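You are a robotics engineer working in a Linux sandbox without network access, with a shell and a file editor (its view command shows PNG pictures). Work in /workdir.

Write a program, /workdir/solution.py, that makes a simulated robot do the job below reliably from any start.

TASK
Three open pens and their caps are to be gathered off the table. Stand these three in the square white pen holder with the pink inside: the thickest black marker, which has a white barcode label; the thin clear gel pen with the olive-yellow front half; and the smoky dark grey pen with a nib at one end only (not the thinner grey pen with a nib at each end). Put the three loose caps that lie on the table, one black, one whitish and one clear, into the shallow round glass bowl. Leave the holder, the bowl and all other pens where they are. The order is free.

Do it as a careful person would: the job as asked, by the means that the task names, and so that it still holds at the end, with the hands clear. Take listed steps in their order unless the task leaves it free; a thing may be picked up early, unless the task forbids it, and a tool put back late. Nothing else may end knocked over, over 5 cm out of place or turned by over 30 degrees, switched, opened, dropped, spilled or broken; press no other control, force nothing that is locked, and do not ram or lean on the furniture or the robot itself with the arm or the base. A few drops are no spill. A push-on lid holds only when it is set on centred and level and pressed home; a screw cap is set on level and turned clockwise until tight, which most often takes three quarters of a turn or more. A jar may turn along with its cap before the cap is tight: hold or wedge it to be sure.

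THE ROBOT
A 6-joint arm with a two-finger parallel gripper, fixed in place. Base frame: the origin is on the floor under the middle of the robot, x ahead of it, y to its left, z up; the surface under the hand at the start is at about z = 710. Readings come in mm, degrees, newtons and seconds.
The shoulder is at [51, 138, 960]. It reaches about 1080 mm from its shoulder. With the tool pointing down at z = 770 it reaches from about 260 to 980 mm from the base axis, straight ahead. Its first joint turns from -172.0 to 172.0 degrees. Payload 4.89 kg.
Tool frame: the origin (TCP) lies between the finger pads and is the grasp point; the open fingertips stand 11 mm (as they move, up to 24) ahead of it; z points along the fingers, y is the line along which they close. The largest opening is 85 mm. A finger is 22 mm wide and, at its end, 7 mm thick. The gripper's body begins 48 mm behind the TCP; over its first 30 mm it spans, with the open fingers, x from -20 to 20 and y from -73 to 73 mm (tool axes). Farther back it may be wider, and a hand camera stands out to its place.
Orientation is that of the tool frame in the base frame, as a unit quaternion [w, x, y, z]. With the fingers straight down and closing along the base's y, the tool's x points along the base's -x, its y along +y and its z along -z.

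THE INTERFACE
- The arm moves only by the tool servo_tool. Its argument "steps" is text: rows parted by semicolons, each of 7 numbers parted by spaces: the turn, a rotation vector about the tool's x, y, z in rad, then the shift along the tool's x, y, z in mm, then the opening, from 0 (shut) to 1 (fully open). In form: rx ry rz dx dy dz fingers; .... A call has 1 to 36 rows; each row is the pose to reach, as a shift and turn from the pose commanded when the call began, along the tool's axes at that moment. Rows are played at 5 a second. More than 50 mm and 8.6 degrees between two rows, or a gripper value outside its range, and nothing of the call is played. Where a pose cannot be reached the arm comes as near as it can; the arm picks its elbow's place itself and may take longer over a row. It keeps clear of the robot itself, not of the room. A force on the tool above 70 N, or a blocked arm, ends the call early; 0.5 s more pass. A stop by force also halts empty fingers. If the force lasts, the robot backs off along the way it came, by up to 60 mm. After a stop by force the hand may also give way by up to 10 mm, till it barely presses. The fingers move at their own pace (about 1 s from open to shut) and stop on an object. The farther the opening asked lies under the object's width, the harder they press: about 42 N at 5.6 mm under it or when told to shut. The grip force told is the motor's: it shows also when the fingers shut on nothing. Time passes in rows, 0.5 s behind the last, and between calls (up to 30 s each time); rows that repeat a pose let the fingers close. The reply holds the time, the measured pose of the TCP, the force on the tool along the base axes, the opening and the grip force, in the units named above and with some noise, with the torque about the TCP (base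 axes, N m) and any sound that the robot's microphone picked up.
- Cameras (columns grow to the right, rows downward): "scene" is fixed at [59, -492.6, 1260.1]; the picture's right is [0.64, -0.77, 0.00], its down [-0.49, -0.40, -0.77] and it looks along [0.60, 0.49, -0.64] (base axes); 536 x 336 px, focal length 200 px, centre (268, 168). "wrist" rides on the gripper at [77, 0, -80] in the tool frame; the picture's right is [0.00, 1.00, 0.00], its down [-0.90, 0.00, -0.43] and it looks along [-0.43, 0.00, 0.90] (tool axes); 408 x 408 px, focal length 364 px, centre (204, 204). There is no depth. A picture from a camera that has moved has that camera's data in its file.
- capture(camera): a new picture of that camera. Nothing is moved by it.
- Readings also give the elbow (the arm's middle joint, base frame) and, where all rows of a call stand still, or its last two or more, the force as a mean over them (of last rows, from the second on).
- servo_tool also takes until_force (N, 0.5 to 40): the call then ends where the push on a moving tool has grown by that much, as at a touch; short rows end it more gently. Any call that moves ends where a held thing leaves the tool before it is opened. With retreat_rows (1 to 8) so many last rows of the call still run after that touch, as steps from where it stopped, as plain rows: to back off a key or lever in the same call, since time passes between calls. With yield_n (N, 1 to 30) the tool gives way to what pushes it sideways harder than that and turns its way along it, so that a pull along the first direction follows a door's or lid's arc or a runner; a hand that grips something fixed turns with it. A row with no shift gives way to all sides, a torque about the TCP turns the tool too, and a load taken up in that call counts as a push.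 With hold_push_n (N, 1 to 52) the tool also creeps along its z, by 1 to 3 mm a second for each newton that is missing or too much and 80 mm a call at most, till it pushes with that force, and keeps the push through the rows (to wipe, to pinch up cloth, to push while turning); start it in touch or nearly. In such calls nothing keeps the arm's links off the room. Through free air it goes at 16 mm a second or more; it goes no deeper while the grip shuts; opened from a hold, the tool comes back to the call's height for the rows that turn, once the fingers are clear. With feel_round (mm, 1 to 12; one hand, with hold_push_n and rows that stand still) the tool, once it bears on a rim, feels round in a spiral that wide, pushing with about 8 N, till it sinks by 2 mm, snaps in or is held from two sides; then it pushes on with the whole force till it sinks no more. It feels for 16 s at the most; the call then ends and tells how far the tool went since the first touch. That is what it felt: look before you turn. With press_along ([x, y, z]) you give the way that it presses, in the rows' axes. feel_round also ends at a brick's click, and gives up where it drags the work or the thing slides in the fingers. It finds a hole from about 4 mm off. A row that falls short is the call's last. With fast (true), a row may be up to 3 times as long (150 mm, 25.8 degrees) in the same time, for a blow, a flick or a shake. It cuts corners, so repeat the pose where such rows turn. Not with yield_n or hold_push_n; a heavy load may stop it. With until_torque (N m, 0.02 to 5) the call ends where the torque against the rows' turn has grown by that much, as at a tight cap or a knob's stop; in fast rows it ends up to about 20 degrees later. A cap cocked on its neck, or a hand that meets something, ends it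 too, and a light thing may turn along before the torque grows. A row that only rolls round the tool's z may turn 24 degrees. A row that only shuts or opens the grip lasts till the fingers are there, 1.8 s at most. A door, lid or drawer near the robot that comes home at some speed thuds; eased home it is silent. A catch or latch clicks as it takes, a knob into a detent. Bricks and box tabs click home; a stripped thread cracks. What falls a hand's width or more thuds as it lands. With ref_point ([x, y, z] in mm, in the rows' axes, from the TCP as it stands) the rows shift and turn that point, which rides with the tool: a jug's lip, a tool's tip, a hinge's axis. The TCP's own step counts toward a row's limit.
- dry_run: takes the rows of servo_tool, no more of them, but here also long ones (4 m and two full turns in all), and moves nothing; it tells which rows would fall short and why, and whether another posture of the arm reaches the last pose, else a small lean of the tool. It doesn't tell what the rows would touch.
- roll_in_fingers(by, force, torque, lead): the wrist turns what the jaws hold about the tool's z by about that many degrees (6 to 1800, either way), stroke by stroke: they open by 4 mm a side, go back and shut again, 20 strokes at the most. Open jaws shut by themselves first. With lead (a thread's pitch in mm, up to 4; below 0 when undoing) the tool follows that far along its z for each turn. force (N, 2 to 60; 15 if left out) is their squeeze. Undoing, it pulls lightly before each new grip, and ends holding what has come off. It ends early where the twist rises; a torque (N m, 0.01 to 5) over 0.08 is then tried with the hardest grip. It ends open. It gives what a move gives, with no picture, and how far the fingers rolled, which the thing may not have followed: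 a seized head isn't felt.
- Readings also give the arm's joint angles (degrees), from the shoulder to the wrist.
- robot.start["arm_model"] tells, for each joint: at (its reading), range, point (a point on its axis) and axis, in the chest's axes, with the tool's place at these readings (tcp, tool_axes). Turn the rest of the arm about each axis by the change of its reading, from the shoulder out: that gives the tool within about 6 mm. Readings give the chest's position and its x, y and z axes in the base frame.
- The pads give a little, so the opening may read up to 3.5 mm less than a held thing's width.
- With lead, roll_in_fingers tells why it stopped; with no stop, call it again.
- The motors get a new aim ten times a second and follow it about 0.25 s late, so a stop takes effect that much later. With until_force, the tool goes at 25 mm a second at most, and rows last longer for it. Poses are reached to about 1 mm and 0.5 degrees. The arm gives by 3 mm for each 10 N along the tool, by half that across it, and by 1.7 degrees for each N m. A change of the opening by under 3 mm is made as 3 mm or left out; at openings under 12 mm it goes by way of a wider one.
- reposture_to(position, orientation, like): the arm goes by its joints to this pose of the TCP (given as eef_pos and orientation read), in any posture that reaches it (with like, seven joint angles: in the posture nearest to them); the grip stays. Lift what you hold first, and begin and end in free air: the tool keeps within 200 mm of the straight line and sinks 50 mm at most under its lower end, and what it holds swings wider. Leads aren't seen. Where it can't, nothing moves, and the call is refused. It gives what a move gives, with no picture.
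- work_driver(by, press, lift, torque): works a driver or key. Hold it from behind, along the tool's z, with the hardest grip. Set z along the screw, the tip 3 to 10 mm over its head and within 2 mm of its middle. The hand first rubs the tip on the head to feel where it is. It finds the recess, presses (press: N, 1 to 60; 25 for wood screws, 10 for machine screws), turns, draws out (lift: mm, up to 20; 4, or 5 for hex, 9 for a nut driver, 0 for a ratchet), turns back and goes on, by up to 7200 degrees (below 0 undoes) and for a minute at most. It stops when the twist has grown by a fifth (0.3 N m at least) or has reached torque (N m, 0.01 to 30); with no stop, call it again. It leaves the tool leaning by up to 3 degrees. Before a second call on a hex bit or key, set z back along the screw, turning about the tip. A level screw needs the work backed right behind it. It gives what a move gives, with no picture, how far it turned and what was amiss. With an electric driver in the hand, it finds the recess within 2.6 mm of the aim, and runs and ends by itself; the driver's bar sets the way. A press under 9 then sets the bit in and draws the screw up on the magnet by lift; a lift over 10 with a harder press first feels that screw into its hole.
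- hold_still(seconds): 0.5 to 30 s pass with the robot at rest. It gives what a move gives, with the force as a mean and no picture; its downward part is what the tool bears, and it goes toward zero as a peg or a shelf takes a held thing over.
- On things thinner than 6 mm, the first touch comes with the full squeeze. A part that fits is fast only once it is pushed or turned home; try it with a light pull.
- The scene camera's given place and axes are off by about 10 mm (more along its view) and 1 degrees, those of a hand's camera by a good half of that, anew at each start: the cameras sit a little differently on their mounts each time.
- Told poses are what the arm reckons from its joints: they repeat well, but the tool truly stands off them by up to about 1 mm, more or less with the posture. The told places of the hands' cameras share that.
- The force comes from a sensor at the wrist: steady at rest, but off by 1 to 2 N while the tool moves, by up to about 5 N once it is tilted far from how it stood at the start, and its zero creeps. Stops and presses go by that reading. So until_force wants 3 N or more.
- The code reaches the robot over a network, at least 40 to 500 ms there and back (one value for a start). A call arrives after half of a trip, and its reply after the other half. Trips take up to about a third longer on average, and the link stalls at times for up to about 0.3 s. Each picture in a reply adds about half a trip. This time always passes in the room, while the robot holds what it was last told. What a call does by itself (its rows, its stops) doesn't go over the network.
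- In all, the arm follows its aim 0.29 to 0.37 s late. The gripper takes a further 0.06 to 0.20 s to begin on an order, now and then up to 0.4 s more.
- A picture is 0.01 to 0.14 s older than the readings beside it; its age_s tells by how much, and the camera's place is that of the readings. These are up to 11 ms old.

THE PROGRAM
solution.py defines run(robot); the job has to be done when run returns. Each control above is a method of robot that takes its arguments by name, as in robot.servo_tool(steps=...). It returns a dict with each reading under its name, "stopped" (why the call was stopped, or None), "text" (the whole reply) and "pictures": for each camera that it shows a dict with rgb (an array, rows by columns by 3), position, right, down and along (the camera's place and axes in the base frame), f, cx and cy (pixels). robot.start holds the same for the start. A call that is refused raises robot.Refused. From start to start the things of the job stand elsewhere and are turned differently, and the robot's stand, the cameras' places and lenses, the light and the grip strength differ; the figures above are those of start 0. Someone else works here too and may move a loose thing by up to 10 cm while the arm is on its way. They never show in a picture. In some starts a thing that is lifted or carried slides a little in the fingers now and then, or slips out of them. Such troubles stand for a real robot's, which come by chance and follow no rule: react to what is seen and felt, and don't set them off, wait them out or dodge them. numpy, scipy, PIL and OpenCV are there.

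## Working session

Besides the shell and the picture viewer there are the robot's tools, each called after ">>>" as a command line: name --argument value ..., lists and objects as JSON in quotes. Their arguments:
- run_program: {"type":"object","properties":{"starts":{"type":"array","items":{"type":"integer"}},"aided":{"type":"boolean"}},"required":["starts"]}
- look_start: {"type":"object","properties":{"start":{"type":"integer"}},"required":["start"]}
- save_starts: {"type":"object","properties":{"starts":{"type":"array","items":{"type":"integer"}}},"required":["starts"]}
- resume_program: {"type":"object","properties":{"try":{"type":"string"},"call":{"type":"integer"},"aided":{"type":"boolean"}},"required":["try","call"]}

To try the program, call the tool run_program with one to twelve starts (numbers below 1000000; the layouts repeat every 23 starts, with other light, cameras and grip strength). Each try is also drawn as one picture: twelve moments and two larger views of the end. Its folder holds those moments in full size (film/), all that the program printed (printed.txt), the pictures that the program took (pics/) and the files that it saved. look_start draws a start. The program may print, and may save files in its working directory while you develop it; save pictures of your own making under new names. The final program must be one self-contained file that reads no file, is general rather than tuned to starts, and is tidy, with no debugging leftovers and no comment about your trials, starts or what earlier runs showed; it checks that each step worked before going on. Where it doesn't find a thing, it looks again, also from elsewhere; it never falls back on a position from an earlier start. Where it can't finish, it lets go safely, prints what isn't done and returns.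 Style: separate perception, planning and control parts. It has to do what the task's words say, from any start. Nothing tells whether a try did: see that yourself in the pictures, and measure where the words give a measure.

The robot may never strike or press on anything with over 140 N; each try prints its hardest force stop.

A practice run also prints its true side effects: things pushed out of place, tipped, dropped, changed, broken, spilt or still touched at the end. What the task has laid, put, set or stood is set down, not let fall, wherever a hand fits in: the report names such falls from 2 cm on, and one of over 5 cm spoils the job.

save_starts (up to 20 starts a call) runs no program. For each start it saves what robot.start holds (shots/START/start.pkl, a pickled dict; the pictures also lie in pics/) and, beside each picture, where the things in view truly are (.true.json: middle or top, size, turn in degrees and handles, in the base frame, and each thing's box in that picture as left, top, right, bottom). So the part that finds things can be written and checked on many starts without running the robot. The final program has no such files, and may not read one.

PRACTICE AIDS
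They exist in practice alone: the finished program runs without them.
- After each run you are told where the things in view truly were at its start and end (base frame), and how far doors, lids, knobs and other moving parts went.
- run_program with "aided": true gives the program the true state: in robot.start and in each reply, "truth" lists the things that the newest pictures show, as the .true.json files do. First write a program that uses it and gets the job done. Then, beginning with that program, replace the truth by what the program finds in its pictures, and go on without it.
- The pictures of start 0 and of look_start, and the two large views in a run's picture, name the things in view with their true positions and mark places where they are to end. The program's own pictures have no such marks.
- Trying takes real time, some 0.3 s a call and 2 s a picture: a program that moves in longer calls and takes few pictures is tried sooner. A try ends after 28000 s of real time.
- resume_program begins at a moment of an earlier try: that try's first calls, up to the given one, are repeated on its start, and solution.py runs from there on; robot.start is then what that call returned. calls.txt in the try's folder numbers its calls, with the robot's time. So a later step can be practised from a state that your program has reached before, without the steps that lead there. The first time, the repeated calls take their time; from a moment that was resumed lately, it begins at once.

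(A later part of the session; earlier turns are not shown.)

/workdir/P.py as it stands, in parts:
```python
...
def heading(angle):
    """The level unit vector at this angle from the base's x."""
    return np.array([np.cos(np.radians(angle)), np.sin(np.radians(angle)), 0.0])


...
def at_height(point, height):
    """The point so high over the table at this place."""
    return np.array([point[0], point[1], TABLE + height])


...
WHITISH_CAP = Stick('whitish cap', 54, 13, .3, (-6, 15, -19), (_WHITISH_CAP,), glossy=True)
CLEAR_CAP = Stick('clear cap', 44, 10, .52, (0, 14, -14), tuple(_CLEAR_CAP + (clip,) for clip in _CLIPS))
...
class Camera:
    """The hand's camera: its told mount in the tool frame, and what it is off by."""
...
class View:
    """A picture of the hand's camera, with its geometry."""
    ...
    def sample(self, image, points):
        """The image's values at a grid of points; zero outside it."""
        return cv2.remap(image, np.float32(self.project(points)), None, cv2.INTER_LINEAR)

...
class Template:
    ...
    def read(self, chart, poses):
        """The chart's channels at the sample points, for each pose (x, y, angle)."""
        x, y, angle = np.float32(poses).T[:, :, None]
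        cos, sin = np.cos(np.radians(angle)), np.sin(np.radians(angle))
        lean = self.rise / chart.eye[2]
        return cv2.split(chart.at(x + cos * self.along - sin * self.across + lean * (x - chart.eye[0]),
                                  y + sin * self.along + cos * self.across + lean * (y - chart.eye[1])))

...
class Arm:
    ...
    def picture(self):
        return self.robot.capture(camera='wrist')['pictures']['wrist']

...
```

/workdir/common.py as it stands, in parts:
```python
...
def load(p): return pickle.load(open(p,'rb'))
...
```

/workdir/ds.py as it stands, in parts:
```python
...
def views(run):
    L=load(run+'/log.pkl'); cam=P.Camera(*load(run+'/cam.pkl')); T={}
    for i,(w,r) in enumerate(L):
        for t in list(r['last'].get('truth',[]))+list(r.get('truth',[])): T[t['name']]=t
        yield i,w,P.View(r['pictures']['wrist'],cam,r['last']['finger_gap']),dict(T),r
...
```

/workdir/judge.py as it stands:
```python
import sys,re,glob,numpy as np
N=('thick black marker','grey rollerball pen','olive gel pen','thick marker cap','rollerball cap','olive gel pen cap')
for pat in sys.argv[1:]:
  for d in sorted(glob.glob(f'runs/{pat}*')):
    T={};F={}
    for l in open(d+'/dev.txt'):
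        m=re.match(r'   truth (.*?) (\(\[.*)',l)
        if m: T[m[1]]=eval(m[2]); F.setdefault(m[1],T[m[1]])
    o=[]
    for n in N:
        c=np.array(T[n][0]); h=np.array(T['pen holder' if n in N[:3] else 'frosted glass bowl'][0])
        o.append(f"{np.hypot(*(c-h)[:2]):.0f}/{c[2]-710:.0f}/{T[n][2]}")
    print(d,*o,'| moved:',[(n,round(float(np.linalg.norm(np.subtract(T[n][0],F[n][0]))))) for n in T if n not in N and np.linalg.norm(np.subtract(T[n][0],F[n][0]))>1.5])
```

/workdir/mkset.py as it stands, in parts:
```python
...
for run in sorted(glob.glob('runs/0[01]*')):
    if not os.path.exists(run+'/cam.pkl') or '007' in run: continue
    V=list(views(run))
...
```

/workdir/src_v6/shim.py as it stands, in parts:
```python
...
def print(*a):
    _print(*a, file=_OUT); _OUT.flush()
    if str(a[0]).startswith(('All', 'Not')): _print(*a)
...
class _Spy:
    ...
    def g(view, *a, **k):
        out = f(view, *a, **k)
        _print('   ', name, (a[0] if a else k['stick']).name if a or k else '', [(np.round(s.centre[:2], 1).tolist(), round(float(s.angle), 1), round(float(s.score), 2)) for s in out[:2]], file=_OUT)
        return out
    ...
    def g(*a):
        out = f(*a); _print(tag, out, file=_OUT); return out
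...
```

>>> run_program --starts '[317,322,410,411,412,413,414,415,416,417,418,419]' --aided true

```text
start 317: the program ran to its end; ended at 562 s after 253 calls; force stops 0; side effects: none; picture: runs/035_start317/film.png
truly, at the start (base frame, mm): thick black marker middle [682.0, -47.0, 718.0], turned -97.0 degrees; pen holder middle [877.0, -11.0, 761.0], turned 30.0 degrees; thick marker cap middle [692.0, -337.0, 717.0], turned -125.0 degrees; frosted glass bowl middle [360.0, -542.0, 730.0], turned 107.0 degrees; grey rollerball pen middle [684.0, 15.0, 715.0], turned -92.0 degrees; rollerball cap middle [654.0, -342.0, 715.0], turned 12.0 degrees; olive gel pen middle [683.0, -21.0, 714.0], turned -94.0 degrees; olive gel pen cap middle [800.0, -386.0, 714.0], turned 81.0 degrees; short black twin marker cap middle [608.0, -268.0, 714.0], turned 90.0 degrees; short fine liner cap middle [606.0, -249.0, 714.0], turned 90.0 degrees; short grey twin marker cap middle [610.0, -226.0, 721.0], turned 92.0 degrees; short red twin marker cap middle [608.0, -220.0, 714.0], turned 92.0 degrees; blue gel pen middle [640.0, -236.0, 719.0], turned -89.0 degrees; black gel pen middle [648.0, -258.0, 714.0], turned -90.0 degrees; red gel pen middle [643.0, -230.0, 714.0], turned -88.0 degrees; black twin marker middle [672.0, -268.0, 714.0], turned -90.0 degrees
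truly, at the end (base frame, mm): thick black marker middle [886.0, 13.0, 775.0], turned 122.0 degrees; pen holder middle [877.0, -11.0, 761.0], turned 30.0 degrees; thick marker cap middle [357.0, -566.0, 727.0], turned -121.0 degrees; frosted glass bowl middle [360.0, -542.0, 730.0], turned 107.0 degrees; rollerball cap middle [347.0, -536.0, 723.0], turned 150.0 degrees; olive gel pen middle [874.0, -35.0, 780.0], turned 119.0 degrees; olive gel pen cap middle [382.0, -526.0, 723.0], turned 60.0 degrees; black twin marker middle [672.0, -268.0, 714.0], turned -90.0 degrees; grey twin marker middle [674.0, -224.0, 721.0], turned -88.0 degrees; white gel pen middle [636.0, -194.0, 714.0], turned -90.0 degrees; black charcoal pencil middle [658.0, -209.0, 714.0], turned -88.0 degrees; red twin marker middle [673.0, -218.0, 715.0], turned -88.0 degrees
truly, parts that move: broad pen nib turns from 0 (shut) to 2 (open) degrees: 0 at the start, 0 to 0 on the way, 0 at the end; album cover turns from 0 (shut) to 178 (open) degrees: -0 at the start, -0 to -0 on the way, -0 at the end; pen button slides from 0 (shut) to 5 (open) mm: -0 at the start, -0 to -0 on the way, -0 at the end; third album page turns from 0 (shut) to 152 (open) degrees: -0 at the start, -0 to -0 on the way, -0 at the end
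All three pens stand in the holder and all three caps lie in the bowl.

start 322: the program ran to its end; ended at 846 s after 397 calls; force stops 0; side effects: none; picture: runs/035_start322/film.png
truly, at the start (base frame, mm): thick black marker middle [582.0, -97.0, 718.0], turned -97.0 degrees; pen holder middle [857.0, -121.0, 761.0], turned 6.0 degrees; thick marker cap middle [592.0, -388.0, 717.0], turned -125.0 degrees; frosted glass bowl middle [262.0, -325.0, 730.0], turned 160.0 degrees; grey rollerball pen middle [584.0, -35.0, 715.0], turned -92.0 degrees; rollerball cap middle [554.0, -392.0, 715.0], turned 12.0 degrees; olive gel pen middle [583.0, -71.0, 714.0], turned -94.0 degrees; olive gel pen cap middle [700.0, -436.0, 714.0], turned 81.0 degrees; grey twin marker middle [574.0, -274.0, 721.0], turned -88.0 degrees; blue gel pen middle [540.0, -286.0, 719.0], turned -89.0 degrees; short grey twin marker cap middle [510.0, -277.0, 721.0], turned 92.0 degrees; long grey twin marker cap middle [613.0, -273.0, 722.0], turned -88.0 degrees; blue gel pen cap middle [600.0, -285.0, 719.0], turned -89.0 degrees; black twin marker middle [572.0, -319.0, 714.0], turned -90.0 degrees; black fine liner middle [571.0, -299.0, 714.0], turned -90.0 degrees; black gel pen middle [548.0, -308.0, 714.0], turned -90.0 degrees
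truly, at the end (base frame, mm): thick black marker middle [872.0, -102.0, 775.0], turned 83.0 degrees; pen holder middle [857.0, -121.0, 761.0], turned 6.0 degrees; thick marker cap middle [248.0, -347.0, 725.0], turned -49.0 degrees; frosted glass bowl middle [259.0, -324.0, 730.0], turned 160.0 degrees; rollerball cap middle [247.0, -309.0, 723.0], turned 133.0 degrees; olive gel pen cap middle [284.0, -315.0, 722.0], turned -48.0 degrees; short grey twin marker cap middle [510.0, -277.0, 721.0], turned 92.0 degrees; short red twin marker cap middle [508.0, -270.0, 714.0], turned 92.0 degrees; short fine liner cap middle [506.0, -299.0, 714.0], turned 90.0 degrees; blue gel pen middle [540.0, -286.0, 719.0], turned -89.0 degrees; white gel pen middle [536.0, -244.0, 714.0], turned -90.0 degrees; red gel pen middle [542.0, -280.0, 714.0], turned -88.0 degrees; black gel pen middle [548.0, -308.0, 714.0], turned -90.0 degrees; frosted gel pen middle [550.0, -220.0, 714.0], turned -97.0 degrees; black charcoal pencil middle [558.0, -259.0, 714.0], turned -88.0 degrees; grey twin marker middle [574.0, -274.0, 721.0], turned -88.0 degrees
truly, parts that move: broad pen nib turns from 0 (shut) to 2 (open) degrees: 0 at the start, 0 to 0 on the way, 0 at the end; album cover turns from 0 (shut) to 178 (open) degrees: -0 at the start, -0 to -0 on the way, -0 at the end; pen button slides from 0 (shut) to 5 (open) mm: -0 at the start, -0 to -0 on the way, -0 at the end
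All three pens stand in the holder and all three caps lie in the bowl.

start 410: the program ran to its end; ended at 519 s after 242 calls; force stops 0; side effects: none; picture: runs/035_start410/film.png
truly, at the start (base frame, mm): thick black marker middle [632.0, -97.0, 718.0], turned -97.0 degrees; pen holder middle [901.0, -45.0, 761.0], turned -41.0 degrees; thick marker cap middle [642.0, -388.0, 717.0], turned -125.0 degrees; frosted glass bowl middle [331.0, -590.0, 730.0], turned -110.0 degrees; grey rollerball pen middle [634.0, -35.0, 715.0], turned -92.0 degrees; rollerball cap middle [604.0, -392.0, 715.0], turned 12.0 degrees; olive gel pen middle [633.0, -71.0, 714.0], turned -94.0 degrees; olive gel pen cap middle [750.0, -436.0, 714.0], turned 81.0 degrees
truly, at the end (base frame, mm): thick black marker middle [928.0, -47.0, 775.0], turned 49.0 degrees; pen holder middle [901.0, -45.0, 761.0], turned -41.0 degrees; thick marker cap middle [329.0, -614.0, 725.0], turned -29.0 degrees; frosted glass bowl middle [331.0, -590.0, 730.0], turned -110.0 degrees; grey rollerball pen middle [903.0, -73.0, 772.0], turned -136.0 degrees; rollerball cap middle [315.0, -583.0, 723.0], turned 153.0 degrees; olive gel pen middle [876.0, -48.0, 780.0], turned 47.0 degrees; olive gel pen cap middle [352.0, -575.0, 722.0], turned 151.0 degrees; black twin marker middle [622.0, -319.0, 714.0], turned -90.0 degrees; grey twin marker middle [624.0, -274.0, 721.0], turned -88.0 degrees; white gel pen middle [586.0, -244.0, 714.0], turned -90.0 degrees; black charcoal pencil middle [608.0, -259.0, 714.0], turned -88.0 degrees; frosted gel pen middle [600.0, -220.0, 714.0], turned -97.0 degrees
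truly, parts that move: broad pen nib turns from 0 (shut) to 2 (open) degrees: 0 at the start, 0 to 0 on the way, 0 at the end; album cover turns from 0 (shut) to 178 (open) degrees: -0 at the start, -0 to -0 on the way, -0 at the end; pen button slides from 0 (shut) to 5 (open) mm: -0 at the start, -0 to -0 on the way, -0 at the end
All three pens stand in the holder and all three caps lie in the bowl.

start 411: the program ran to its end; ended at 585 s after 252 calls; force stops 1, the hardest at 70 N; side effects: none; picture: runs/035_start411/film.png
truly, at the start (base frame, mm): thick black marker middle [582.0, -97.0, 718.0], turned -97.0 degrees; pen holder middle [833.0, -105.0, 761.0], turned -167.0 degrees; thick marker cap middle [592.0, -388.0, 717.0], turned -125.0 degrees; frosted glass bowl middle [370.0, -442.0, 730.0], turned -145.0 degrees; grey rollerball pen middle [584.0, -35.0, 715.0], turned -92.0 degrees; rollerball cap middle [554.0, -392.0, 715.0], turned 12.0 degrees; olive gel pen middle [583.0, -71.0, 714.0], turned -94.0 degrees; sponge middle [520.0, 240.0, 726.0]
truly, at the end (base frame, mm): thick black marker middle [845.0, -84.0, 775.0], turned 107.0 degrees; pen holder middle [833.0, -105.0, 761.0], turned -167.0 degrees; thick marker cap middle [366.0, -466.0, 725.0], turned -29.0 degrees; frosted glass bowl middle [370.0, -442.0, 730.0], turned -145.0 degrees; grey rollerball pen middle [857.0, -119.0, 772.0], turned 100.0 degrees; rollerball cap middle [356.0, -435.0, 723.0], turned 153.0 degrees; olive gel pen cap middle [391.0, -426.0, 722.0], turned 151.0 degrees; short black twin marker cap middle [508.0, -319.0, 714.0], turned 90.0 degrees; short fine liner cap middle [506.0, -299.0, 714.0], turned 90.0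 degrees; short grey twin marker cap middle [510.0, -277.0, 721.0], turned 92.0 degrees; blue gel pen middle [540.0, -286.0, 719.0], turned -89.0 degrees; short red twin marker cap middle [508.0, -270.0, 714.0], turned 92.0 degrees; black gel pen middle [548.0, -308.0, 714.0], turned -90.0 degrees; red gel pen middle [542.0, -280.0, 714.0], turned -88.0 degrees; black twin marker middle [572.0, -319.0, 714.0], turned -90.0 degrees; black fine liner middle [571.0, -299.0, 714.0], turned -90.0 degrees
truly, parts that move: broad pen nib turns from 0 (shut) to 2 (open) degrees: 0 at the start, 0 to 0 on the way, 0 at the end; album cover turns from 0 (shut) to 178 (open) degrees: -0 at the start, -0 to -0 on the way, -0 at the end; pen button slides from 0 (shut) to 5 (open) mm: -0 at the start, -0 to -0 on the way, -0 at the end; third album page turns from 0 (shut) to 152 (open) degrees: -0 at the start, -0 to -0 on the way, -0 at the end
All three pens stand in the holder and all three caps lie in the bowl.

start 412: the program ran to its end; ended at 625 s after 245 calls; force stops 0; side effects: none; picture: runs/035_start412/film.png
truly, at the start (base frame, mm): thick black marker middle [632.0, -47.0, 718.0], turned -97.0 degrees; pen holder middle [913.0, 0.0, 761.0], turned 40.0 degrees; thick marker cap middle [642.0, -337.0, 717.0], turned -125.0 degrees; frosted glass bowl middle [451.0, -363.0, 730.0], turned -13.0 degrees; grey rollerball pen middle [634.0, 15.0, 715.0], turned -92.0 degrees; rollerball cap middle [604.0, -342.0, 715.0], turned 12.0 degrees; olive gel pen middle [633.0, -21.0, 714.0], turned -94.0 degrees; olive gel pen cap middle [750.0, -386.0, 714.0], turned 81.0 degrees; short grey twin marker cap middle [560.0, -226.0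, 721.0], turned 92.0 degrees; short fine liner cap middle [556.0, -249.0, 714.0], turned 90.0 degrees; blue gel pen middle [590.0, -236.0, 719.0], turned -89.0 degrees; short black twin marker cap middle [558.0, -268.0, 714.0], turned 90.0 degrees; short red twin marker cap middle [558.0, -220.0, 714.0], turned 92.0 degrees; red gel pen middle [593.0, -230.0, 714.0], turned -88.0 degrees; black gel pen middle [598.0, -258.0, 714.0], turned -90.0 degrees; grey twin marker middle [624.0, -224.0, 721.0], turned -88.0 degrees
truly, at the end (base frame, mm): pen holder middle [913.0, 0.0, 761.0], turned 40.0 degrees; thick marker cap middle [449.0, -388.0, 725.0], turned -28.0 degrees; frosted glass bowl middle [451.0, -363.0, 730.0], turned -13.0 degrees; rollerball cap middle [435.0, -356.0, 723.0], turned 156.0 degrees; olive gel pen cap middle [469.0, -348.0, 722.0], turned 153.0 degrees; short black twin marker cap middle [558.0, -268.0, 714.0], turned 90.0 degrees; short grey twin marker cap middle [560.0, -226.0, 721.0], turned 92.0 degrees; short fine liner cap middle [556.0, -249.0, 714.0], turned 90.0 degrees; blue gel pen middle [590.0, -236.0, 719.0], turned -89.0 degrees; short red twin marker cap middle [558.0, -220.0, 714.0], turned 92.0 degrees; black gel pen middle [598.0, -258.0, 714.0], turned -90.0 degrees; red gel pen middle [593.0, -230.0, 714.0], turned -88.0 degrees; black twin marker middle [622.0, -268.0, 714.0], turned -90.0 degrees; black fine liner middle [621.0, -249.0, 714.0], turned -90.0 degrees; grey twin marker middle [624.0, -224.0, 721.0], turned -88.0 degrees; white gel pen middle [586.0, -194.0, 714.0], turned -90.0 degrees
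truly, parts that move: broad pen nib turns from 0 (shut) to 2 (open) degrees: 0 at the start, 0 to 0 on the way, 0 at the end; album cover turns from 0 (shut) to 178 (open) degrees: -0 at the start, -0 to -0 on the way, -0 at the end; third album page turns from 0 (shut) to 152 (open) degrees: -0 at the start, -0 to -0 on the way, -0 at the end
All three pens stand in the holder and all three caps lie in the bowl.

start 413: the program ran to its end; ended at 570 s after 259 calls; force stops 0; side effects: none; picture: runs/035_start413/film.png
truly, at the start (base frame, mm): thick black marker middle [632.0, -147.0, 718.0], turned -97.0 degrees; pen holder middle [805.0, -184.0, 761.0], turned 60.0 degrees; thick marker cap middle [642.0, -438.0, 717.0], turned -125.0 degrees; frosted glass bowl middle [330.0, -561.0, 730.0], turned 118.0 degrees; grey rollerball pen middle [634.0, -85.0, 715.0], turned -92.0 degrees; rollerball cap middle [604.0, -442.0, 715.0], turned 12.0 degrees; olive gel pen cap middle [750.0, -486.0, 714.0], turned 81.0 degrees
truly, at the end (base frame, mm): thick marker cap middle [327.0, -585.0, 725.0], turned -33.0 degrees; frosted glass bowl middle [330.0, -561.0, 730.0], turned 118.0 degrees; rollerball cap middle [315.0, -553.0, 723.0], turned 148.0 degrees; olive gel pen cap middle [351.0, -548.0, 722.0], turned 147.0 degrees; blue gel pen middle [590.0, -336.0, 719.0], turned -89.0 degrees; dark sketching pencil middle [619.0, -341.0, 714.0], turned -90.0 degrees; white gel pen middle [586.0, -294.0, 714.0], turned -90.0 degrees; grey twin marker middle [624.0, -324.0, 721.0], turned -88.0 degrees; black charcoal pencil middle [608.0, -309.0, 714.0], turned -88.0 degrees; frosted gel pen middle [600.0, -270.0, 714.0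], turned -97.0 degrees
truly, parts that move: broad pen nib turns from 0 (shut) to 2 (open) degrees: 0 at the start, 0 to 0 on the way, 0 at the end; album cover turns from 0 (shut) to 178 (open) degrees: -0 at the start, -0 to -0 on the way, -0 at the end; pen button slides from 0 (shut) to 5 (open) mm: -0 at the start, -0 to -0 on the way, -0 at the end; left table drawer slides from 0 (shut) to 280 (open) mm: -0 at the start, -0 to -0 on the way, -0 at the end
All three pens stand in the holder and all three caps lie in the bowl.

start 414: the program ran to its end; ended at 515 s after 235 calls; force stops 0; side effects: none; picture: runs/035_start414/film.png
truly, at the start (base frame, mm): thick black marker middle [582.0, -97.0, 718.0], turned -97.0 degrees; pen holder middle [857.0, -121.0, 761.0], turned 6.0 degrees; frosted glass bowl middle [262.0, -325.0, 730.0], turned 160.0 degrees; grey rollerball pen middle [584.0, -35.0, 715.0], turned -92.0 degrees; olive gel pen middle [583.0, -71.0, 714.0], turned -94.0 degrees; long double marker cap middle [552.0, -117.0, 716.0], turned 81.0 degrees; sponge middle [520.0, 240.0, 726.0]; broad pen nib middle [526.0, -134.0, 714.0], turned to 0.0 degrees (shut 0.0, open 2.0)
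truly, at the end (base frame, mm): pen holder middle [857.0, -121.0, 761.0], turned 6.0 degrees; thick marker cap middle [249.0, -348.0, 725.0], turned -50.0 degrees; frosted glass bowl middle [262.0, -325.0, 730.0], turned 160.0 degrees; rollerball cap middle [250.0, -313.0, 723.0], turned 132.0 degrees; olive gel pen cap middle [288.0, -318.0, 723.0], turned 40.0 degrees; short grey twin marker cap middle [510.0, -277.0, 721.0], turned 92.0 degrees; short red twin marker cap middle [508.0, -270.0, 714.0], turned 92.0 degrees; short fine liner cap middle [506.0, -299.0, 714.0], turned 90.0 degrees; blue gel pen middle [540.0, -286.0, 719.0], turned -89.0 degrees; white gel pen middle [536.0, -244.0, 714.0], turned -90.0 degrees; red gel pen middle [542.0, -280.0, 714.0], turned -88.0 degrees; black gel pen middle [548.0, -308.0, 714.0], turned -90.0 degrees; frosted gel pen middle [550.0, -220.0, 714.0], turned -97.0 degrees; black charcoal pencil middle [558.0, -259.0, 714.0], turned -88.0 degrees; grey twin marker middle [574.0, -274.0, 721.0], turned -88.0 degrees; dark sketching pencil middle [569.0, -291.0, 714.0], turned -90.0 degrees
truly, parts that move: broad pen nib turns from 0 (shut) to 2 (open) degrees: 0 at the start, 0 to 0 on the way, 0 at the end; album cover turns from 0 (shut) to 178 (open) degrees: -0 at the start, -0 to -0 on the way, -0 at the end; pen button slides from 0 (shut) to 5 (open) mm: -0 at the start, -0 to -0 on the way, -0 at the end; third album page turns from 0 (shut) to 152 (open) degrees: -0 at the start, -0 to -0 on the way, -0 at the end
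All three pens stand in the holder and all three caps lie in the bowl.

start 415: the program ran to its end; ended at 484 s after 217 calls; force stops 0; side effects: none; picture: runs/035_start415/film.png
truly, at the start (base frame, mm): thick black marker middle [632.0, -97.0, 718.0], turned -97.0 degrees; pen holder middle [915.0, -58.0, 761.0], turned -120.0 degrees; thick marker cap middle [642.0, -388.0, 717.0], turned -125.0 degrees; frosted glass bowl middle [305.0, -476.0, 730.0], turned -175.0 degrees; grey rollerball pen middle [634.0, -35.0, 715.0], turned -92.0 degrees; rollerball cap middle [604.0, -392.0, 715.0], turned 12.0 degrees; olive gel pen middle [633.0, -71.0, 714.0], turned -94.0 degrees; olive gel pen cap middle [750.0, -436.0, 714.0], turned 81.0 degrees; short black twin marker cap middle [558.0, -319.0, 714.0], turned 90.0 degrees; short fine liner cap middle [556.0, -299.0, 714.0], turned 90.0 degrees; short grey twin marker cap middle [560.0, -277.0, 721.0], turned 92.0 degrees; black gel pen middle [598.0, -308.0, 714.0], turned -90.0 degrees; blue gel pen middle [590.0, -286.0, 719.0], turned -89.0 degrees; short red twin marker cap middle [558.0, -270.0, 714.0], turned 92.0 degrees; black twin marker middle [622.0, -319.0, 714.0], turned -90.0 degrees; red gel pen middle [592.0, -280.0, 714.0], turned -88.0 degrees
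truly, at the end (base frame, mm): pen holder middle [915.0, -58.0, 761.0], turned -120.0 degrees; thick marker cap middle [298.0, -502.0, 725.0], turned -38.0 degrees; frosted glass bowl middle [305.0, -476.0, 730.0], turned -175.0 degrees; rollerball cap middle [293.0, -468.0, 723.0], turned 143.0 degrees; olive gel pen cap middle [329.0, -465.0, 722.0], turned 143.0 degrees; blue gel pen middle [590.0, -286.0, 719.0], turned -89.0 degrees; black gel pen middle [598.0, -308.0, 714.0], turned -90.0 degrees; black twin marker middle [622.0, -319.0, 714.0], turned -90.0 degrees; black fine liner middle [621.0, -299.0, 714.0], turned -90.0 degrees; dark sketching pencil middle [619.0, -291.0, 714.0], turned -90.0 degrees; grey twin marker middle [624.0, -274.0, 721.0], turned -88.0 degrees; long double marker cap middle [602.0, -117.0, 716.0], turned 82.0 degrees; grey twin-tip pen middle [637.0, -145.0, 714.0], turned -100.0 degrees
truly, parts that move: broad pen nib turns from 0 (shut) to 2 (open) degrees: 0 at the start, 0 to 0 on the way, 0 at the end; album cover turns from 0 (shut) to 178 (open) degrees: -0 at the start, -0 to -0 on the way, -0 at the end; third album page turns from 0 (shut) to 152 (open) degrees: -0 at the start, -0 to -0 on the way, -0 at the end; pen button slides from 0 (shut) to 5 (open) mm: -0 at the start, -0 to -0 on the way, -0 at the end; right table drawer slides from 0 (shut) to 280 (open) mm: 0 at the start, 0 to 0 on the way, 0 at the end
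All three pens stand in the holder and all three caps lie in the bowl.

start 416: the program ran to its end; ended at 576 s after 248 calls; force stops 0; side effects: none; picture: runs/035_start416/film.png
truly, at the start (base frame, mm): thick black marker middle [582.0, -47.0, 718.0], turned -97.0 degrees; pen holder middle [856.0, 8.0, 761.0], turned 156.0 degrees; thick marker cap middle [592.0, -337.0, 717.0], turned -125.0 degrees; frosted glass bowl middle [393.0, -595.0, 730.0], turned -9.0 degrees; grey rollerball pen middle [584.0, 15.0, 715.0], turned -92.0 degrees; rollerball cap middle [554.0, -342.0, 715.0], turned 12.0 degrees; olive gel pen middle [583.0, -21.0, 714.0], turned -94.0 degrees; olive gel pen cap middle [700.0, -386.0, 714.0], turned 81.0 degrees; short black twin marker cap middle [508.0, -268.0, 714.0], turned 90.0 degrees; short fine liner cap middle [506.0, -249.0, 714.0], turned 90.0 degrees; short grey twin marker cap middle [510.0, -226.0, 721.0], turned 92.0 degrees; short red twin marker cap middle [508.0, -220.0, 714.0], turned 92.0 degrees; blue gel pen middle [540.0, -236.0, 719.0], turned -89.0 degrees; black gel pen middle [548.0, -258.0, 714.0], turned -90.0 degrees
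truly, at the end (base frame, mm): thick black marker middle [879.0, 16.0, 775.0], turned 69.0 degrees; pen holder middle [856.0, 8.0, 761.0], turned 156.0 degrees; thick marker cap middle [396.0, -618.0, 726.0], turned 159.0 degrees; frosted glass bowl middle [393.0, -595.0, 730.0], turned -9.0 degrees; grey rollerball pen middle [866.0, -19.0, 772.0], turned 50.0 degrees; rollerball cap middle [376.0, -589.0, 723.0], turned 164.0 degrees; olive gel pen cap middle [410.0, -575.0, 722.0], turned 162.0 degrees; black gel pen middle [548.0, -258.0, 714.0], turned -90.0 degrees; black twin marker middle [572.0, -268.0, 714.0], turned -90.0 degrees; blue gel pen middle [540.0, -236.0, 719.0], turned -89.0 degrees; black fine liner middle [571.0, -249.0, 714.0], turned -90.0 degrees; grey twin marker middle [574.0, -224.0, 721.0], turned -88.0 degrees; red twin marker middle [573.0, -218.0, 715.0], turned -88.0 degrees; black charcoal pencil middle [558.0, -209.0, 714.0], turned -88.0 degrees; scribble pad middle [525.0, -835.0, 715.0], turned -94.0 degrees; white gel pen middle [536.0, -194.0, 714.0], turned -90.0 degrees
truly, parts that move: broad pen nib turns from 0 (shut) to 2 (open) degrees: 0 at the start, 0 to 0 on the way, 0 at the end; album cover turns from 0 (shut) to 178 (open) degrees: -0 at the start, -0 to -0 on the way, -0 at the end; pen button slides from 0 (shut) to 5 (open) mm: -0 at the start, -0 to -0 on the way, -0 at the end
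All three pens stand in the holder and all three caps lie in the bowl.

start 417: the program ran to its end; ended at 629 s after 252 calls; force stops 0; side effects: none; picture: runs/035_start417/film.png
truly, at the start (base frame, mm): thick black marker middle [632.0, -97.0, 718.0], turned -97.0 degrees; pen holder middle [938.0, -65.0, 761.0], turned -161.0 degrees; thick marker cap middle [642.0, -387.0, 717.0], turned -125.0 degrees; frosted glass bowl middle [462.0, -636.0, 730.0], turned 23.0 degrees; grey rollerball pen middle [634.0, -35.0, 715.0], turned -92.0 degrees; rollerball cap middle [604.0, -392.0, 715.0], turned 12.0 degrees; olive gel pen middle [633.0, -71.0, 714.0], turned -94.0 degrees; short grey twin marker cap middle [560.0, -276.0, 721.0], turned 92.0 degrees; short red twin marker cap middle [558.0, -270.0, 714.0], turned 92.0 degrees; short fine liner cap middle [556.0, -299.0, 714.0], turned 90.0 degrees; blue gel pen middle [590.0, -286.0, 719.0], turned -89.0 degrees; white gel pen middle [586.0, -244.0, 714.0], turned -90.0 degrees; short black twin marker cap middle [558.0, -318.0, 714.0], turned 90.0 degrees; red gel pen middle [593.0, -280.0, 714.0], turned -88.0 degrees; frosted gel pen middle [600.0, -219.0, 714.0], turned -97.0 degrees; black charcoal pencil middle [608.0, -259.0, 714.0], turned -88.0 degrees
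truly, at the end (base frame, mm): thick black marker middle [950.0, -43.0, 775.0], turned 99.0 degrees; pen holder middle [938.0, -65.0, 761.0], turned -161.0 degrees; thick marker cap middle [464.0, -659.0, 725.0], turned -16.0 degrees; frosted glass bowl middle [462.0, -636.0, 730.0], turned 23.0 degrees; rollerball cap middle [449.0, -632.0, 723.0], turned 164.0 degrees; olive gel pen cap middle [479.0, -617.0, 722.0], turned 164.0 degrees; black gel pen middle [598.0, -308.0, 714.0], turned -90.0 degrees; black twin marker middle [622.0, -318.0, 714.0], turned -90.0 degrees; blue gel pen middle [590.0, -286.0, 719.0], turned -89.0 degrees; black fine liner middle [621.0, -299.0, 714.0], turned -90.0 degrees; dark sketching pencil middle [619.0, -291.0, 714.0], turned -90.0 degrees; grey twin marker middle [624.0, -274.0, 721.0], turned -88.0 degrees; black charcoal pencil middle [608.0, -259.0, 714.0], turned -88.0 degrees; white gel pen middle [586.0, -244.0, 714.0], turned -90.0 degrees; scribble pad middle [575.0, -885.0, 715.0], turned -94.0 degrees; frosted gel pen middle [600.0, -219.0, 714.0], turned -97.0 degrees
truly, parts that move: broad pen nib turns from 0 (shut) to 2 (open) degrees: 0 at the start, 0 to 0 on the way, 0 at the end; album cover turns from 0 (shut) to 178 (open) degrees: -0 at the start, -0 to -0 on the way, -0 at the end; pen button slides from 0 (shut) to 5 (open) mm: -0 at the start, -0 to -0 on the way, -0 at the end; left table drawer slides from 0 (shut) to 280 (open) mm: -0 at the start, -0 to -0 on the way, -0 at the end; third album page turns from 0 (shut) to 152 (open) degrees: -0 at the start, -0 to -0 on the way, -0 at the end
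All three pens stand in the holder and all three caps lie in the bowl.

start 418: the program ran to its end; ended at 515 s after 228 calls; force stops 0; side effects: none; picture: runs/035_start418/film.png
truly, at the start (base frame, mm): thick black marker middle [632.0, -97.0, 718.0], turned -97.0 degrees; pen holder middle [961.0, -84.0, 761.0], turned -168.0 degrees; thick marker cap middle [642.0, -388.0, 717.0], turned -125.0 degrees; frosted glass bowl middle [354.0, -586.0, 730.0], turned -49.0 degrees; grey rollerball pen middle [634.0, -35.0, 715.0], turned -92.0 degrees; olive gel pen middle [633.0, -71.0, 714.0], turned -94.0 degrees; sponge middle [570.0, 240.0, 726.0]; long double marker cap middle [602.0, -117.0, 716.0], turned 81.0 degrees; broad pen nib middle [576.0, -134.0, 714.0], turned to 0.0 degrees (shut 0.0, open 2.0); black brush pen middle [673.0, -116.0, 715.0], turned -98.0 degrees; dried-out brown marker middle [687.0, 296.0, 717.0], turned -90.0 degrees; black double marker middle [667.0, -128.0, 715.0], turned -99.0 degrees; peach gel pen middle [646.0, -135.0, 715.0], turned -99.0 degrees; grey twin-tip pen middle [637.0, -145.0, 714.0], turned -100.0 degrees; black sign pen middle [657.0, -162.0, 715.0], turned -99.0 degrees
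truly, at the end (base frame, mm): thick black marker middle [977.0, -64.0, 775.0], turned 104.0 degrees; pen holder middle [961.0, -84.0, 761.0], turned -168.0 degrees; thick marker cap middle [353.0, -610.0, 725.0], turned -28.0 degrees; frosted glass bowl middle [354.0, -586.0, 730.0], turned -49.0 degrees; rollerball cap middle [339.0, -580.0, 723.0], turned 154.0 degrees; olive gel pen cap middle [374.0, -570.0, 723.0], turned 63.0 degrees; black charcoal pencil middle [608.0, -259.0, 714.0], turned -88.0 degrees
truly, parts that move: broad pen nib turns from 0 (shut) to 2 (open) degrees: 0 at the start, 0 to 0 on the way, 0 at the end; album cover turns from 0 (shut) to 178 (open) degrees: -0 at the start, -0 to -0 on the way, -0 at the end; left table drawer slides from 0 (shut) to 280 (open) mm: -0 at the start, -0 to -0 on the way, -0 at the end
All three pens stand in the holder and all three caps lie in the bowl.

start 419: the program ran to its end; ended at 472 s after 222 calls; force stops 0; side effects: none; picture: runs/035_start419/film.png
truly, at the start (base frame, mm): thick black marker middle [632.0, -97.0, 718.0], turned -97.0 degrees; pen holder middle [898.0, -36.0, 761.0], turned -171.0 degrees; frosted glass bowl middle [412.0, -412.0, 730.0], turned 92.0 degrees; grey rollerball pen middle [634.0, -35.0, 715.0], turned -92.0 degrees; olive gel pen middle [633.0, -71.0, 714.0], turned -94.0 degrees; long double marker cap middle [602.0, -117.0, 716.0], turned 81.0 degrees; broad pen nib middle [576.0, -134.0, 714.0], turned to 0.0 degrees (shut 0.0, open 2.0); peach gel pen middle [646.0, -135.0, 715.0], turned -99.0 degrees; black brush pen middle [673.0, -116.0, 715.0], turned -98.0 degrees; grey twin-tip pen middle [637.0, -144.0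, 714.0], turned -100.0 degrees; black double marker middle [667.0, -128.0, 715.0], turned -99.0 degrees; black sign pen middle [657.0, -161.0, 715.0], turned -99.0 degrees; frosted gel pen middle [600.0, -219.0, 714.0], turned -97.0 degrees; white gel pen middle [586.0, -244.0, 714.0], turned -90.0 degrees; white gel pen cap middle [640.0, -244.0, 714.0], turned -90.0 degrees; black charcoal pencil middle [608.0, -259.0, 714.0], turned -88.0 degrees
truly, at the end (base frame, mm): pen holder middle [898.0, -36.0, 761.0], turned -171.0 degrees; thick marker cap middle [408.0, -436.0, 725.0], turned -32.0 degrees; frosted glass bowl middle [412.0, -412.0, 730.0], turned 92.0 degrees; rollerball cap middle [397.0, -405.0, 723.0], turned 150.0 degrees; olive gel pen cap middle [434.0, -398.0, 722.0], turned 149.0 degrees; short black twin marker cap middle [558.0, -318.0, 714.0], turned 90.0 degrees; short grey twin marker cap middle [560.0, -276.0, 721.0], turned 92.0 degrees; short fine liner cap middle [556.0, -299.0, 714.0], turned 90.0 degrees; short red twin marker cap middle [558.0, -270.0, 714.0], turned 92.0 degrees; blue gel pen middle [590.0, -286.0, 719.0], turned -89.0 degrees; black gel pen middle [598.0, -308.0, 714.0], turned -90.0 degrees; red gel pen middle [593.0, -280.0, 714.0], turned -88.0 degrees; white gel pen middle [586.0, -244.0, 714.0], turned -90.0 degrees; black twin marker middle [622.0, -318.0, 714.0], turned -90.0 degrees; black fine liner middle [621.0, -299.0, 714.0], turned -90.0 degrees; grey twin marker middle [624.0, -274.0, 721.0], turned -88.0 degrees
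truly, parts that move: broad pen nib turns from 0 (shut) to 2 (open) degrees: 0 at the start, 0 to 0 on the way, 0 at the end; album cover turns from 0 (shut) to 178 (open) degrees: -0 at the start, -0 to -0 on the way, -0 at the end; third album page turns from 0 (shut) to 152 (open) degrees: -0 at the start, -0 to -0 on the way, -0 at the end; pen button slides from 0 (shut) to 5 (open) mm: -0 at the start, -0 to -0 on the way, -0 at the end
All three pens stand in the holder and all three caps lie in the bowl.
```

```bash
cd /workdir && cat > odd.sh <<'EOF'
#!/bin/bash
python3 story.py $1 | grep -vP '^ [a-z ]+: \[#\d+ -?\d+,-?\d+ [.\d]+\] g[\d.]+ IN ?$'
EOF
chmod +x odd.sh; ./odd.sh 035; python3 judge.py 035
```

```text
runs/035_start317 
 black cap: [#34 0,0 .56] g17.1 SLIP [#38 0,0 .7 r21] g14.7 IN 
runs/035_start322 
 whitish cap: [#38 6,0 .65] g13.3 SLIP [#42 16,-12s .28 r-1] blocked gone#47 [#50 16,-12s .37 r5] g54.9 ASIDE [#53 6,0 .56] g13.6 IN 
 clear cap: [#57 0,0 .79] g10.5 ASIDE [#61 0,0 .83] g10.8 ASIDE [#65 0,0 .8] g8.7 IN
runs/035_start410 
 smoky grey pen: [#24 54,-25 .79] g0.0 missed [#28 54,-25 .86] g10.5 IN 
runs/035_start411 
 olive gel pen: [#29 59,-25 .91] g0.0 missed [#33 59,-25 .93] g8.0 IN 
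runs/035_start412 
 smoky grey pen: [#24 54,-25 .75] g0.0 missed [#28 54,-25 .81] g10.3 IN 
 whitish cap: [#42 6,0 .55 r41] g11.5 IN 
runs/035_start413 
 smoky grey pen: [#24 54,-25 .77] g10.4 SLIP [#27 54,-25 .86] g10.4 IN 
 olive gel pen: [#32 59,-25 .88] g0.0 missed [#36 59,-25 .88] g8.0 IN 
runs/035_start414 
runs/035_start415 
runs/035_start416 
 black cap: [#34 0,0 .57] g16.8 SLIP [#40 0,0 .65] g15.6 IN 
runs/035_start417 
 smoky grey pen: [#24 54,-25 .76] g10.4 SLIP [#28 54,-25 .79] g10.9 IN 
runs/035_start418 
runs/035_start419 
runs/035_start317 26/65/169 30/62/172 24/70/166 24/17/90 14/13/90 27/13/90 | moved: []
runs/035_start322 24/65/168 29/62/170 23/70/166 25/15/91 19/13/90 27/12/90 | moved: [('frosted glass bowl', 3)]
runs/035_start410 27/65/169 28/62/169 25/70/165 24/15/91 17/13/90 26/12/90 | moved: []
runs/035_start411 24/65/168 28/62/169 29/70/165 24/15/91 16/13/90 26/12/90 | moved: []
runs/035_start412 23/64/167 28/62/170 28/70/164 25/15/91 17/13/90 23/12/90 | moved: []
runs/035_start413 25/65/168 30/62/171 23/70/165 24/15/91 17/13/90 25/12/90 | moved: []
runs/035_start414 23/64/166 27/62/168 25/70/165 26/15/91 17/13/90 27/13/90 | moved: []
runs/035_start415 24/64/167 30/62/171 26/70/166 27/15/91 14/13/90 26/12/90 | moved: []
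runs/035_start416 24/65/169 29/62/170 24/70/165 23/16/91 18/13/90 26/12/90 | moved: []
runs/035_start417 25/65/169 29/62/171 27/69/163 23/15/91 14/13/90 25/12/90 | moved: []
runs/035_start418 26/65/169 30/62/172 26/69/163 24/15/91 16/13/90 26/13/90 | moved: []
runs/035_start419 25/65/169 27/61/168 25/70/166 24/15/91 17/13/90 26/12/90 | moved: []
```

```bash
cd /workdir && grep -n "stopped" runs/035_start411/dev.txt | grep -v "as much as was asked" | cut -c1-260; n=$(grep -n "stopped" runs/035_start411/dev.txt | grep -v "as much as was asked" | head -1 | cut -d: -f1); sed -n "$((n-6)),$((n+8))p" runs/035_start411/dev.txt | cut -c1-150; echo; n=$(grep -n "grip clear cap" runs/035_start322/dev.txt | head -1 | cut -d: -f1); sed -n "$n,\$p" runs/035_start322/dev.txt | grep -v "PIC\|find_" | sed -E 's/^[0-9]+ deliver\S*\/(\w+\/\w+) /\1 /; s/ \[[-0-9., ]*\] [-0-9.]+ *(stopped.*)?$//; s/   truth olive gel pen cap/   cap/' | head -48
```

```text
366:221 deliver/receive/feel 517.5 [360.1, -429.0, 743.7] 11.6 [-0.2, 1.4, 3.6] -131.4 stopped in row 26: the force on the tool passed its limit at 70 N (the readings are from after the stop); the commanded pose is now the measured one
218 deliver/receive/locate/search/close_in/tour/look_from/travel/move 508.4 [407.9, -369.6, 877.2] 13.3 [0.6, -1.3, 0.2] -115.4 
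   truth rollerball cap ([402.0, -382.0, 863.0], 168.0, 116)
219 deliver/receive/locate/search/close_in/tour/look_from/look/picture PIC 43
    find_bowls  [([370.4, -441.4], 0.0, 0.83)]
220 deliver/receive/move 511.6 [360.1, -427.7, 789.5] 13.3 [0.2, 0.2, 0.3] -131.3 
   truth rollerball cap ([357.0, -434.0, 770.0], 152.0, 91)
221 deliver/receive/feel 517.5 [360.1, -429.0, 743.7] 11.6 [-0.2, 1.4, 3.6] -131.4 stopped in row 26: the force on the tool passed its limit at 70 N (
   truth thick marker cap ([366.0, -466.0, 725.0], -29.0, 91)
   truth rollerball cap ([356.0, -435.0, 724.0], 152.0, 90)
222 deliver/receive/release/set_fingers 518.9 [360.1, -429.0, 743.8] 16.3 [0.2, 0.7, 0.0] -131.4 
   truth thick marker cap ([367.0, -466.0, 725.0], -29.0, 91)
   truth rollerball cap ([357.0, -435.0, 723.0], 152.0, 90)
223 deliver/receive/rise/move 522.2 [360.0, -429.0, 804.0] 16.3 [0.4, 0.3, -0.7] -131.4 
   truth thick marker cap ([366.0, -466.0, 725.0], -29.0, 91)
224 deliver/has_more/look_from/travel/move 524.2 [359.9, -429.1, 899.3] 85.2 [0.0, 0.0, 0.2] -131.5 

    grip clear cap 0 180 0 True score 0.79 room [237, 292]
pick/move 656.1 [699.6, -436.5, 780.1] 20.5
pick/feel 661.7 [699.5, -436.7, 733.7] 20.5
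pick/move 663.2 [699.8, -436.6, 735.1] 20.5
grip/set_fingers 665.0 [699.8, -436.7, 735.2] 10.5
   cap ([700.0, -437.0, 715.0], 82.0, 90)
pick/move 667.5 [699.9, -436.8, 788.7] 5.9
   cap ([700.0, -438.0, 822.0], 81.0, 91)
travel/move 669.7 [699.1, -437.7, 899.1] 5.9
   cap ([699.0, -439.0, 932.0], 81.0, 91)
travel/move 671.6 [628.1, -391.8, 898.6] 5.9
   cap ([628.0, -393.0, 932.0], 80.0, 91)
travel/move 676.0 [381.5, -321.5, 877.3] 5.9
   cap ([391.0, -312.0, 907.0], 131.0, 116)
travel/move 677.9 [322.3, -268.1, 877.0] 5.9
   cap ([333.0, -259.0, 907.0], 126.0, 116)
receive/move 680.6 [284.0, -315.3, 789.2] 5.9
   cap ([284.0, -316.0, 822.0], 131.0, 91)
receive/feel 686.5 [284.3, -315.7, 741.7] 5.9
   cap ([285.0, -316.0, 775.0], 132.0, 91)
travel/move 689.0 [284.9, -315.6, 898.7] 5.9
   cap ([286.0, -316.0, 932.0], 132.0, 91)
travel/move 690.7 [335.3, -371.7, 899.4] 5.9
   cap ([335.0, -372.0, 932.0], 136.0, 91)
travel/move 696.0 [503.2, 100.6, 900.6] 5.9
   cap ([503.0, 100.0, 933.0], 81.0, 91)
travel/move 698.4 [503.6, 100.6, 764.1] 5.9
   cap ([504.0, 100.0, 797.0], 81.0, 91)
lower_to/feel 702.5 [503.7, 100.8, 733.7] 5.9
   cap ([504.0, 100.0, 767.0], 81.0, 91)
release/set_fingers 704.9 [503.6, 100.8, 733.8] 85.2
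   cap ([489.0, 95.0, 714.0], 92.0, 90)
rise/move 707.8 [504.0, 100.6, 789.0] 85.2
travel/move 710.0 [503.8, 100.7, 899.7] 85.2
travel/move 715.0 [383.2, -321.4, 876.9] 85.2
travel/move 716.9 [321.1, -268.4, 875.9] 85.2
travel/move 718.7 [320.9, -268.2, 897.1] 85.2
travel/move 720.6 [381.8, -322.0, 897.7] 85.2
travel/move 725.5 [487.8, 107.6, 886.4] 85.2
travel/move 727.0 [478.2, 104.8, 887.4] 85.2
travel/move 729.6 [488.3, 119.4, 799.2] 85.2
    grip clear cap 0 180 0 True score 0.83 room [328, 354]
pick/move 732.4 [489.2, 93.9, 779.5] 20.8
pick/feel 738.1 [488.0, 94.9, 734.1] 20.8
pick/move 739.6 [488.9, 94.9, 734.8] 20.8
grip/set_fingers 741.1 [488.9, 94.9, 734.8] 10.8
pick/move 743.7 [488.7, 94.2, 789.2] 10.8
   cap ([489.0, 94.0, 769.0], 92.0, 91)
```

```bash
cd /workdir && cat > slide.py <<'EOF'
import re,glob,numpy as np
N={'black marker':'thick black marker','smoky grey pen':'grey rollerball pen','olive gel pen':'olive gel pen','black cap':'thick marker cap','whitish cap':'rollerball cap','clear cap':'olive gel pen cap'}
tot=0
for f in sorted(glob.glob('runs/03[2-9]*/dev.txt')+glob.glob('runs/0[12]*/dev.txt')):
    name=None; seq=None
    for l in open(f):
        m=re.match(r'    (?:grip|find_sticks) (.*? (?:pen|cap|marker)) ',l)
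        if m: name=N[m[1]]
        m=re.match(r'(\d+) (\S+) ([\d.]+) (\[.*?\]) ([\d.]+) \[',l)
        if m:
            who,tcp,g=m[2],np.array(eval(m[4])),float(m[5])
            if 'grip/set_fingers' in who: seq=[] if g>4 else None
            elif seq is not None and ('release' in who or g<2 or 'receive/feel' in who):
                if len(seq)>2:
                    tot+=1; d=[s[0] for s in seq]
                    if np.ptp(d)>3: print(f[5:-8],name,[round(x) for x in d],[s[1] for s in seq][::len(seq)-1],'slip' if g<2 else '')
                seq=None
        m=re.match(r'   truth (.*?) (\(\[.*)',l)
        if m and seq is not None and m[1]==name: seq.append((np.linalg.norm(np.array(eval(m[2])[0])-tcp),g))
print(tot)
EOF
python3 slide.py | cut -c1-130 | tail -25
```

```text
012_start19 rollerball cap [19, 20, 19, 22, 23] [11.6, 11.2] 
012_start21 olive gel pen [65, 65, 64, 64, 67, 67, 67, 65] [7.9, 7.9] 
012_start24 olive gel pen cap [22, 21, 21, 16, 16] [10.4, 8.4] 
012_start26 olive gel pen cap [21, 13, 14, 14, 13] [10.8, 8.3] 
022_start200 thick black marker [61, 61, 62, 62, 64] [16.5, 16.5] 
022_start201 thick marker cap [19, 19, 19, 17, 16, 15, 15] [16.7, 16.7] 
022_start204 rollerball cap [19, 19, 19, 15, 15] [13.6, 11.2] 
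022_start204 olive gel pen cap [21, 16, 15, 16, 16, 16] [10.3, 10.3] 
022_start205 olive gel pen cap [21, 21, 21, 14, 14, 15, 14, 15] [10.9, 8.5] 
026_start303 thick black marker [61, 61, 62, 62, 63, 63, 64] [16.3, 16.3] 
026_start303 grey rollerball pen [57, 57, 59, 59, 59, 60, 60] [10.4, 10.4] 
032_start405 olive gel pen cap [21, 21, 21, 42, 42] [10.6, 5.3] 
033_start407 olive gel pen cap [21, 20, 20, 13, 13, 14, 14] [10.4, 8.8] 
035_start317 olive gel pen cap [20, 20, 20, 15, 15, 14, 15] [10.5, 8.4] 
035_start322 olive gel pen cap [20, 33, 33, 33, 33, 33, 33] [10.5, 5.9] 
035_start322 olive gel pen cap [20, 21, 21, 39, 39, 39] [10.8, 5.6] 
035_start414 olive gel pen cap [21, 21, 17, 16, 15, 15, 16, 16] [10.4, 8.4] 
035_start417 thick marker cap [21, 21, 20, 21, 21, 18] [17.3, 17.3] 
035_start418 olive gel pen cap [21, 21, 21, 21, 14, 14] [10.9, 8.5] 
422
```

```bash
cd /workdir && cat > capclip.py <<'EOF'
import pickle,re,numpy as np,cv2,P
from P import *
rows=[]
for name,stick in (('whitish cap',WHITISH_CAP),('clear cap',CLEAR_CAP)):
    ims=[]
    for d in ('411','412','414','415','417','418'):
        d='runs/035_start'+d
        L=pickle.load(open(d+'/log.pkl','rb')); cam=Camera(*pickle.load(open(d+'/cam.pkl','rb')))
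        lines=open(d+'/dev.txt').read().splitlines()
        k=next(i for i,l in enumerate(lines) if l.startswith('    grip '+name))
        pic=int([l for l in lines[:k] if ' PIC ' in l][-1].split()[-1])
        c,a,_=eval([l for l in lines[:k] if 'find_sticks '+name in l][-1].split(name)[1])[0]
        tr=[l for l in lines[:k] if ('truth rollerball cap' if stick is WHITISH_CAP else 'truth olive gel pen cap') in l][-1]
        t=np.array(eval(tr[tr.index('('):])[0]); e=t-at_height(c,0)
        v=View(L[pic][1]['pictures']['wrist'],cam)
        u,w=np.meshgrid(np.arange(-36,36,1/6),np.arange(-12,12,1/6))
        pts=at_height(c,stick.width/2-1)+u[...,None]*heading(a)+w[...,None]*heading(a+90)
        im=v.sample(v.rgb,pts); im=np.clip(im*(150/np.median(im)),0,255).astype('u1').copy()
        for x in range(-30,31,10): cv2.line(im,((x+36)*6,0),((x+36)*6,14),(255,0,0),1)
        cv2.putText(im,f'{e@heading(a):.1f} {e@heading(a+90):.1f}',(2,140),0,.45,(255,255,0)); ims.append(im)
    rows.append(np.vstack(ims))
cv2.imwrite('v/a.png',np.hstack(rows)[...,::-1])
EOF
OMP_NUM_THREADS=1 python3 capclip.py
```

```text
(no output)
```

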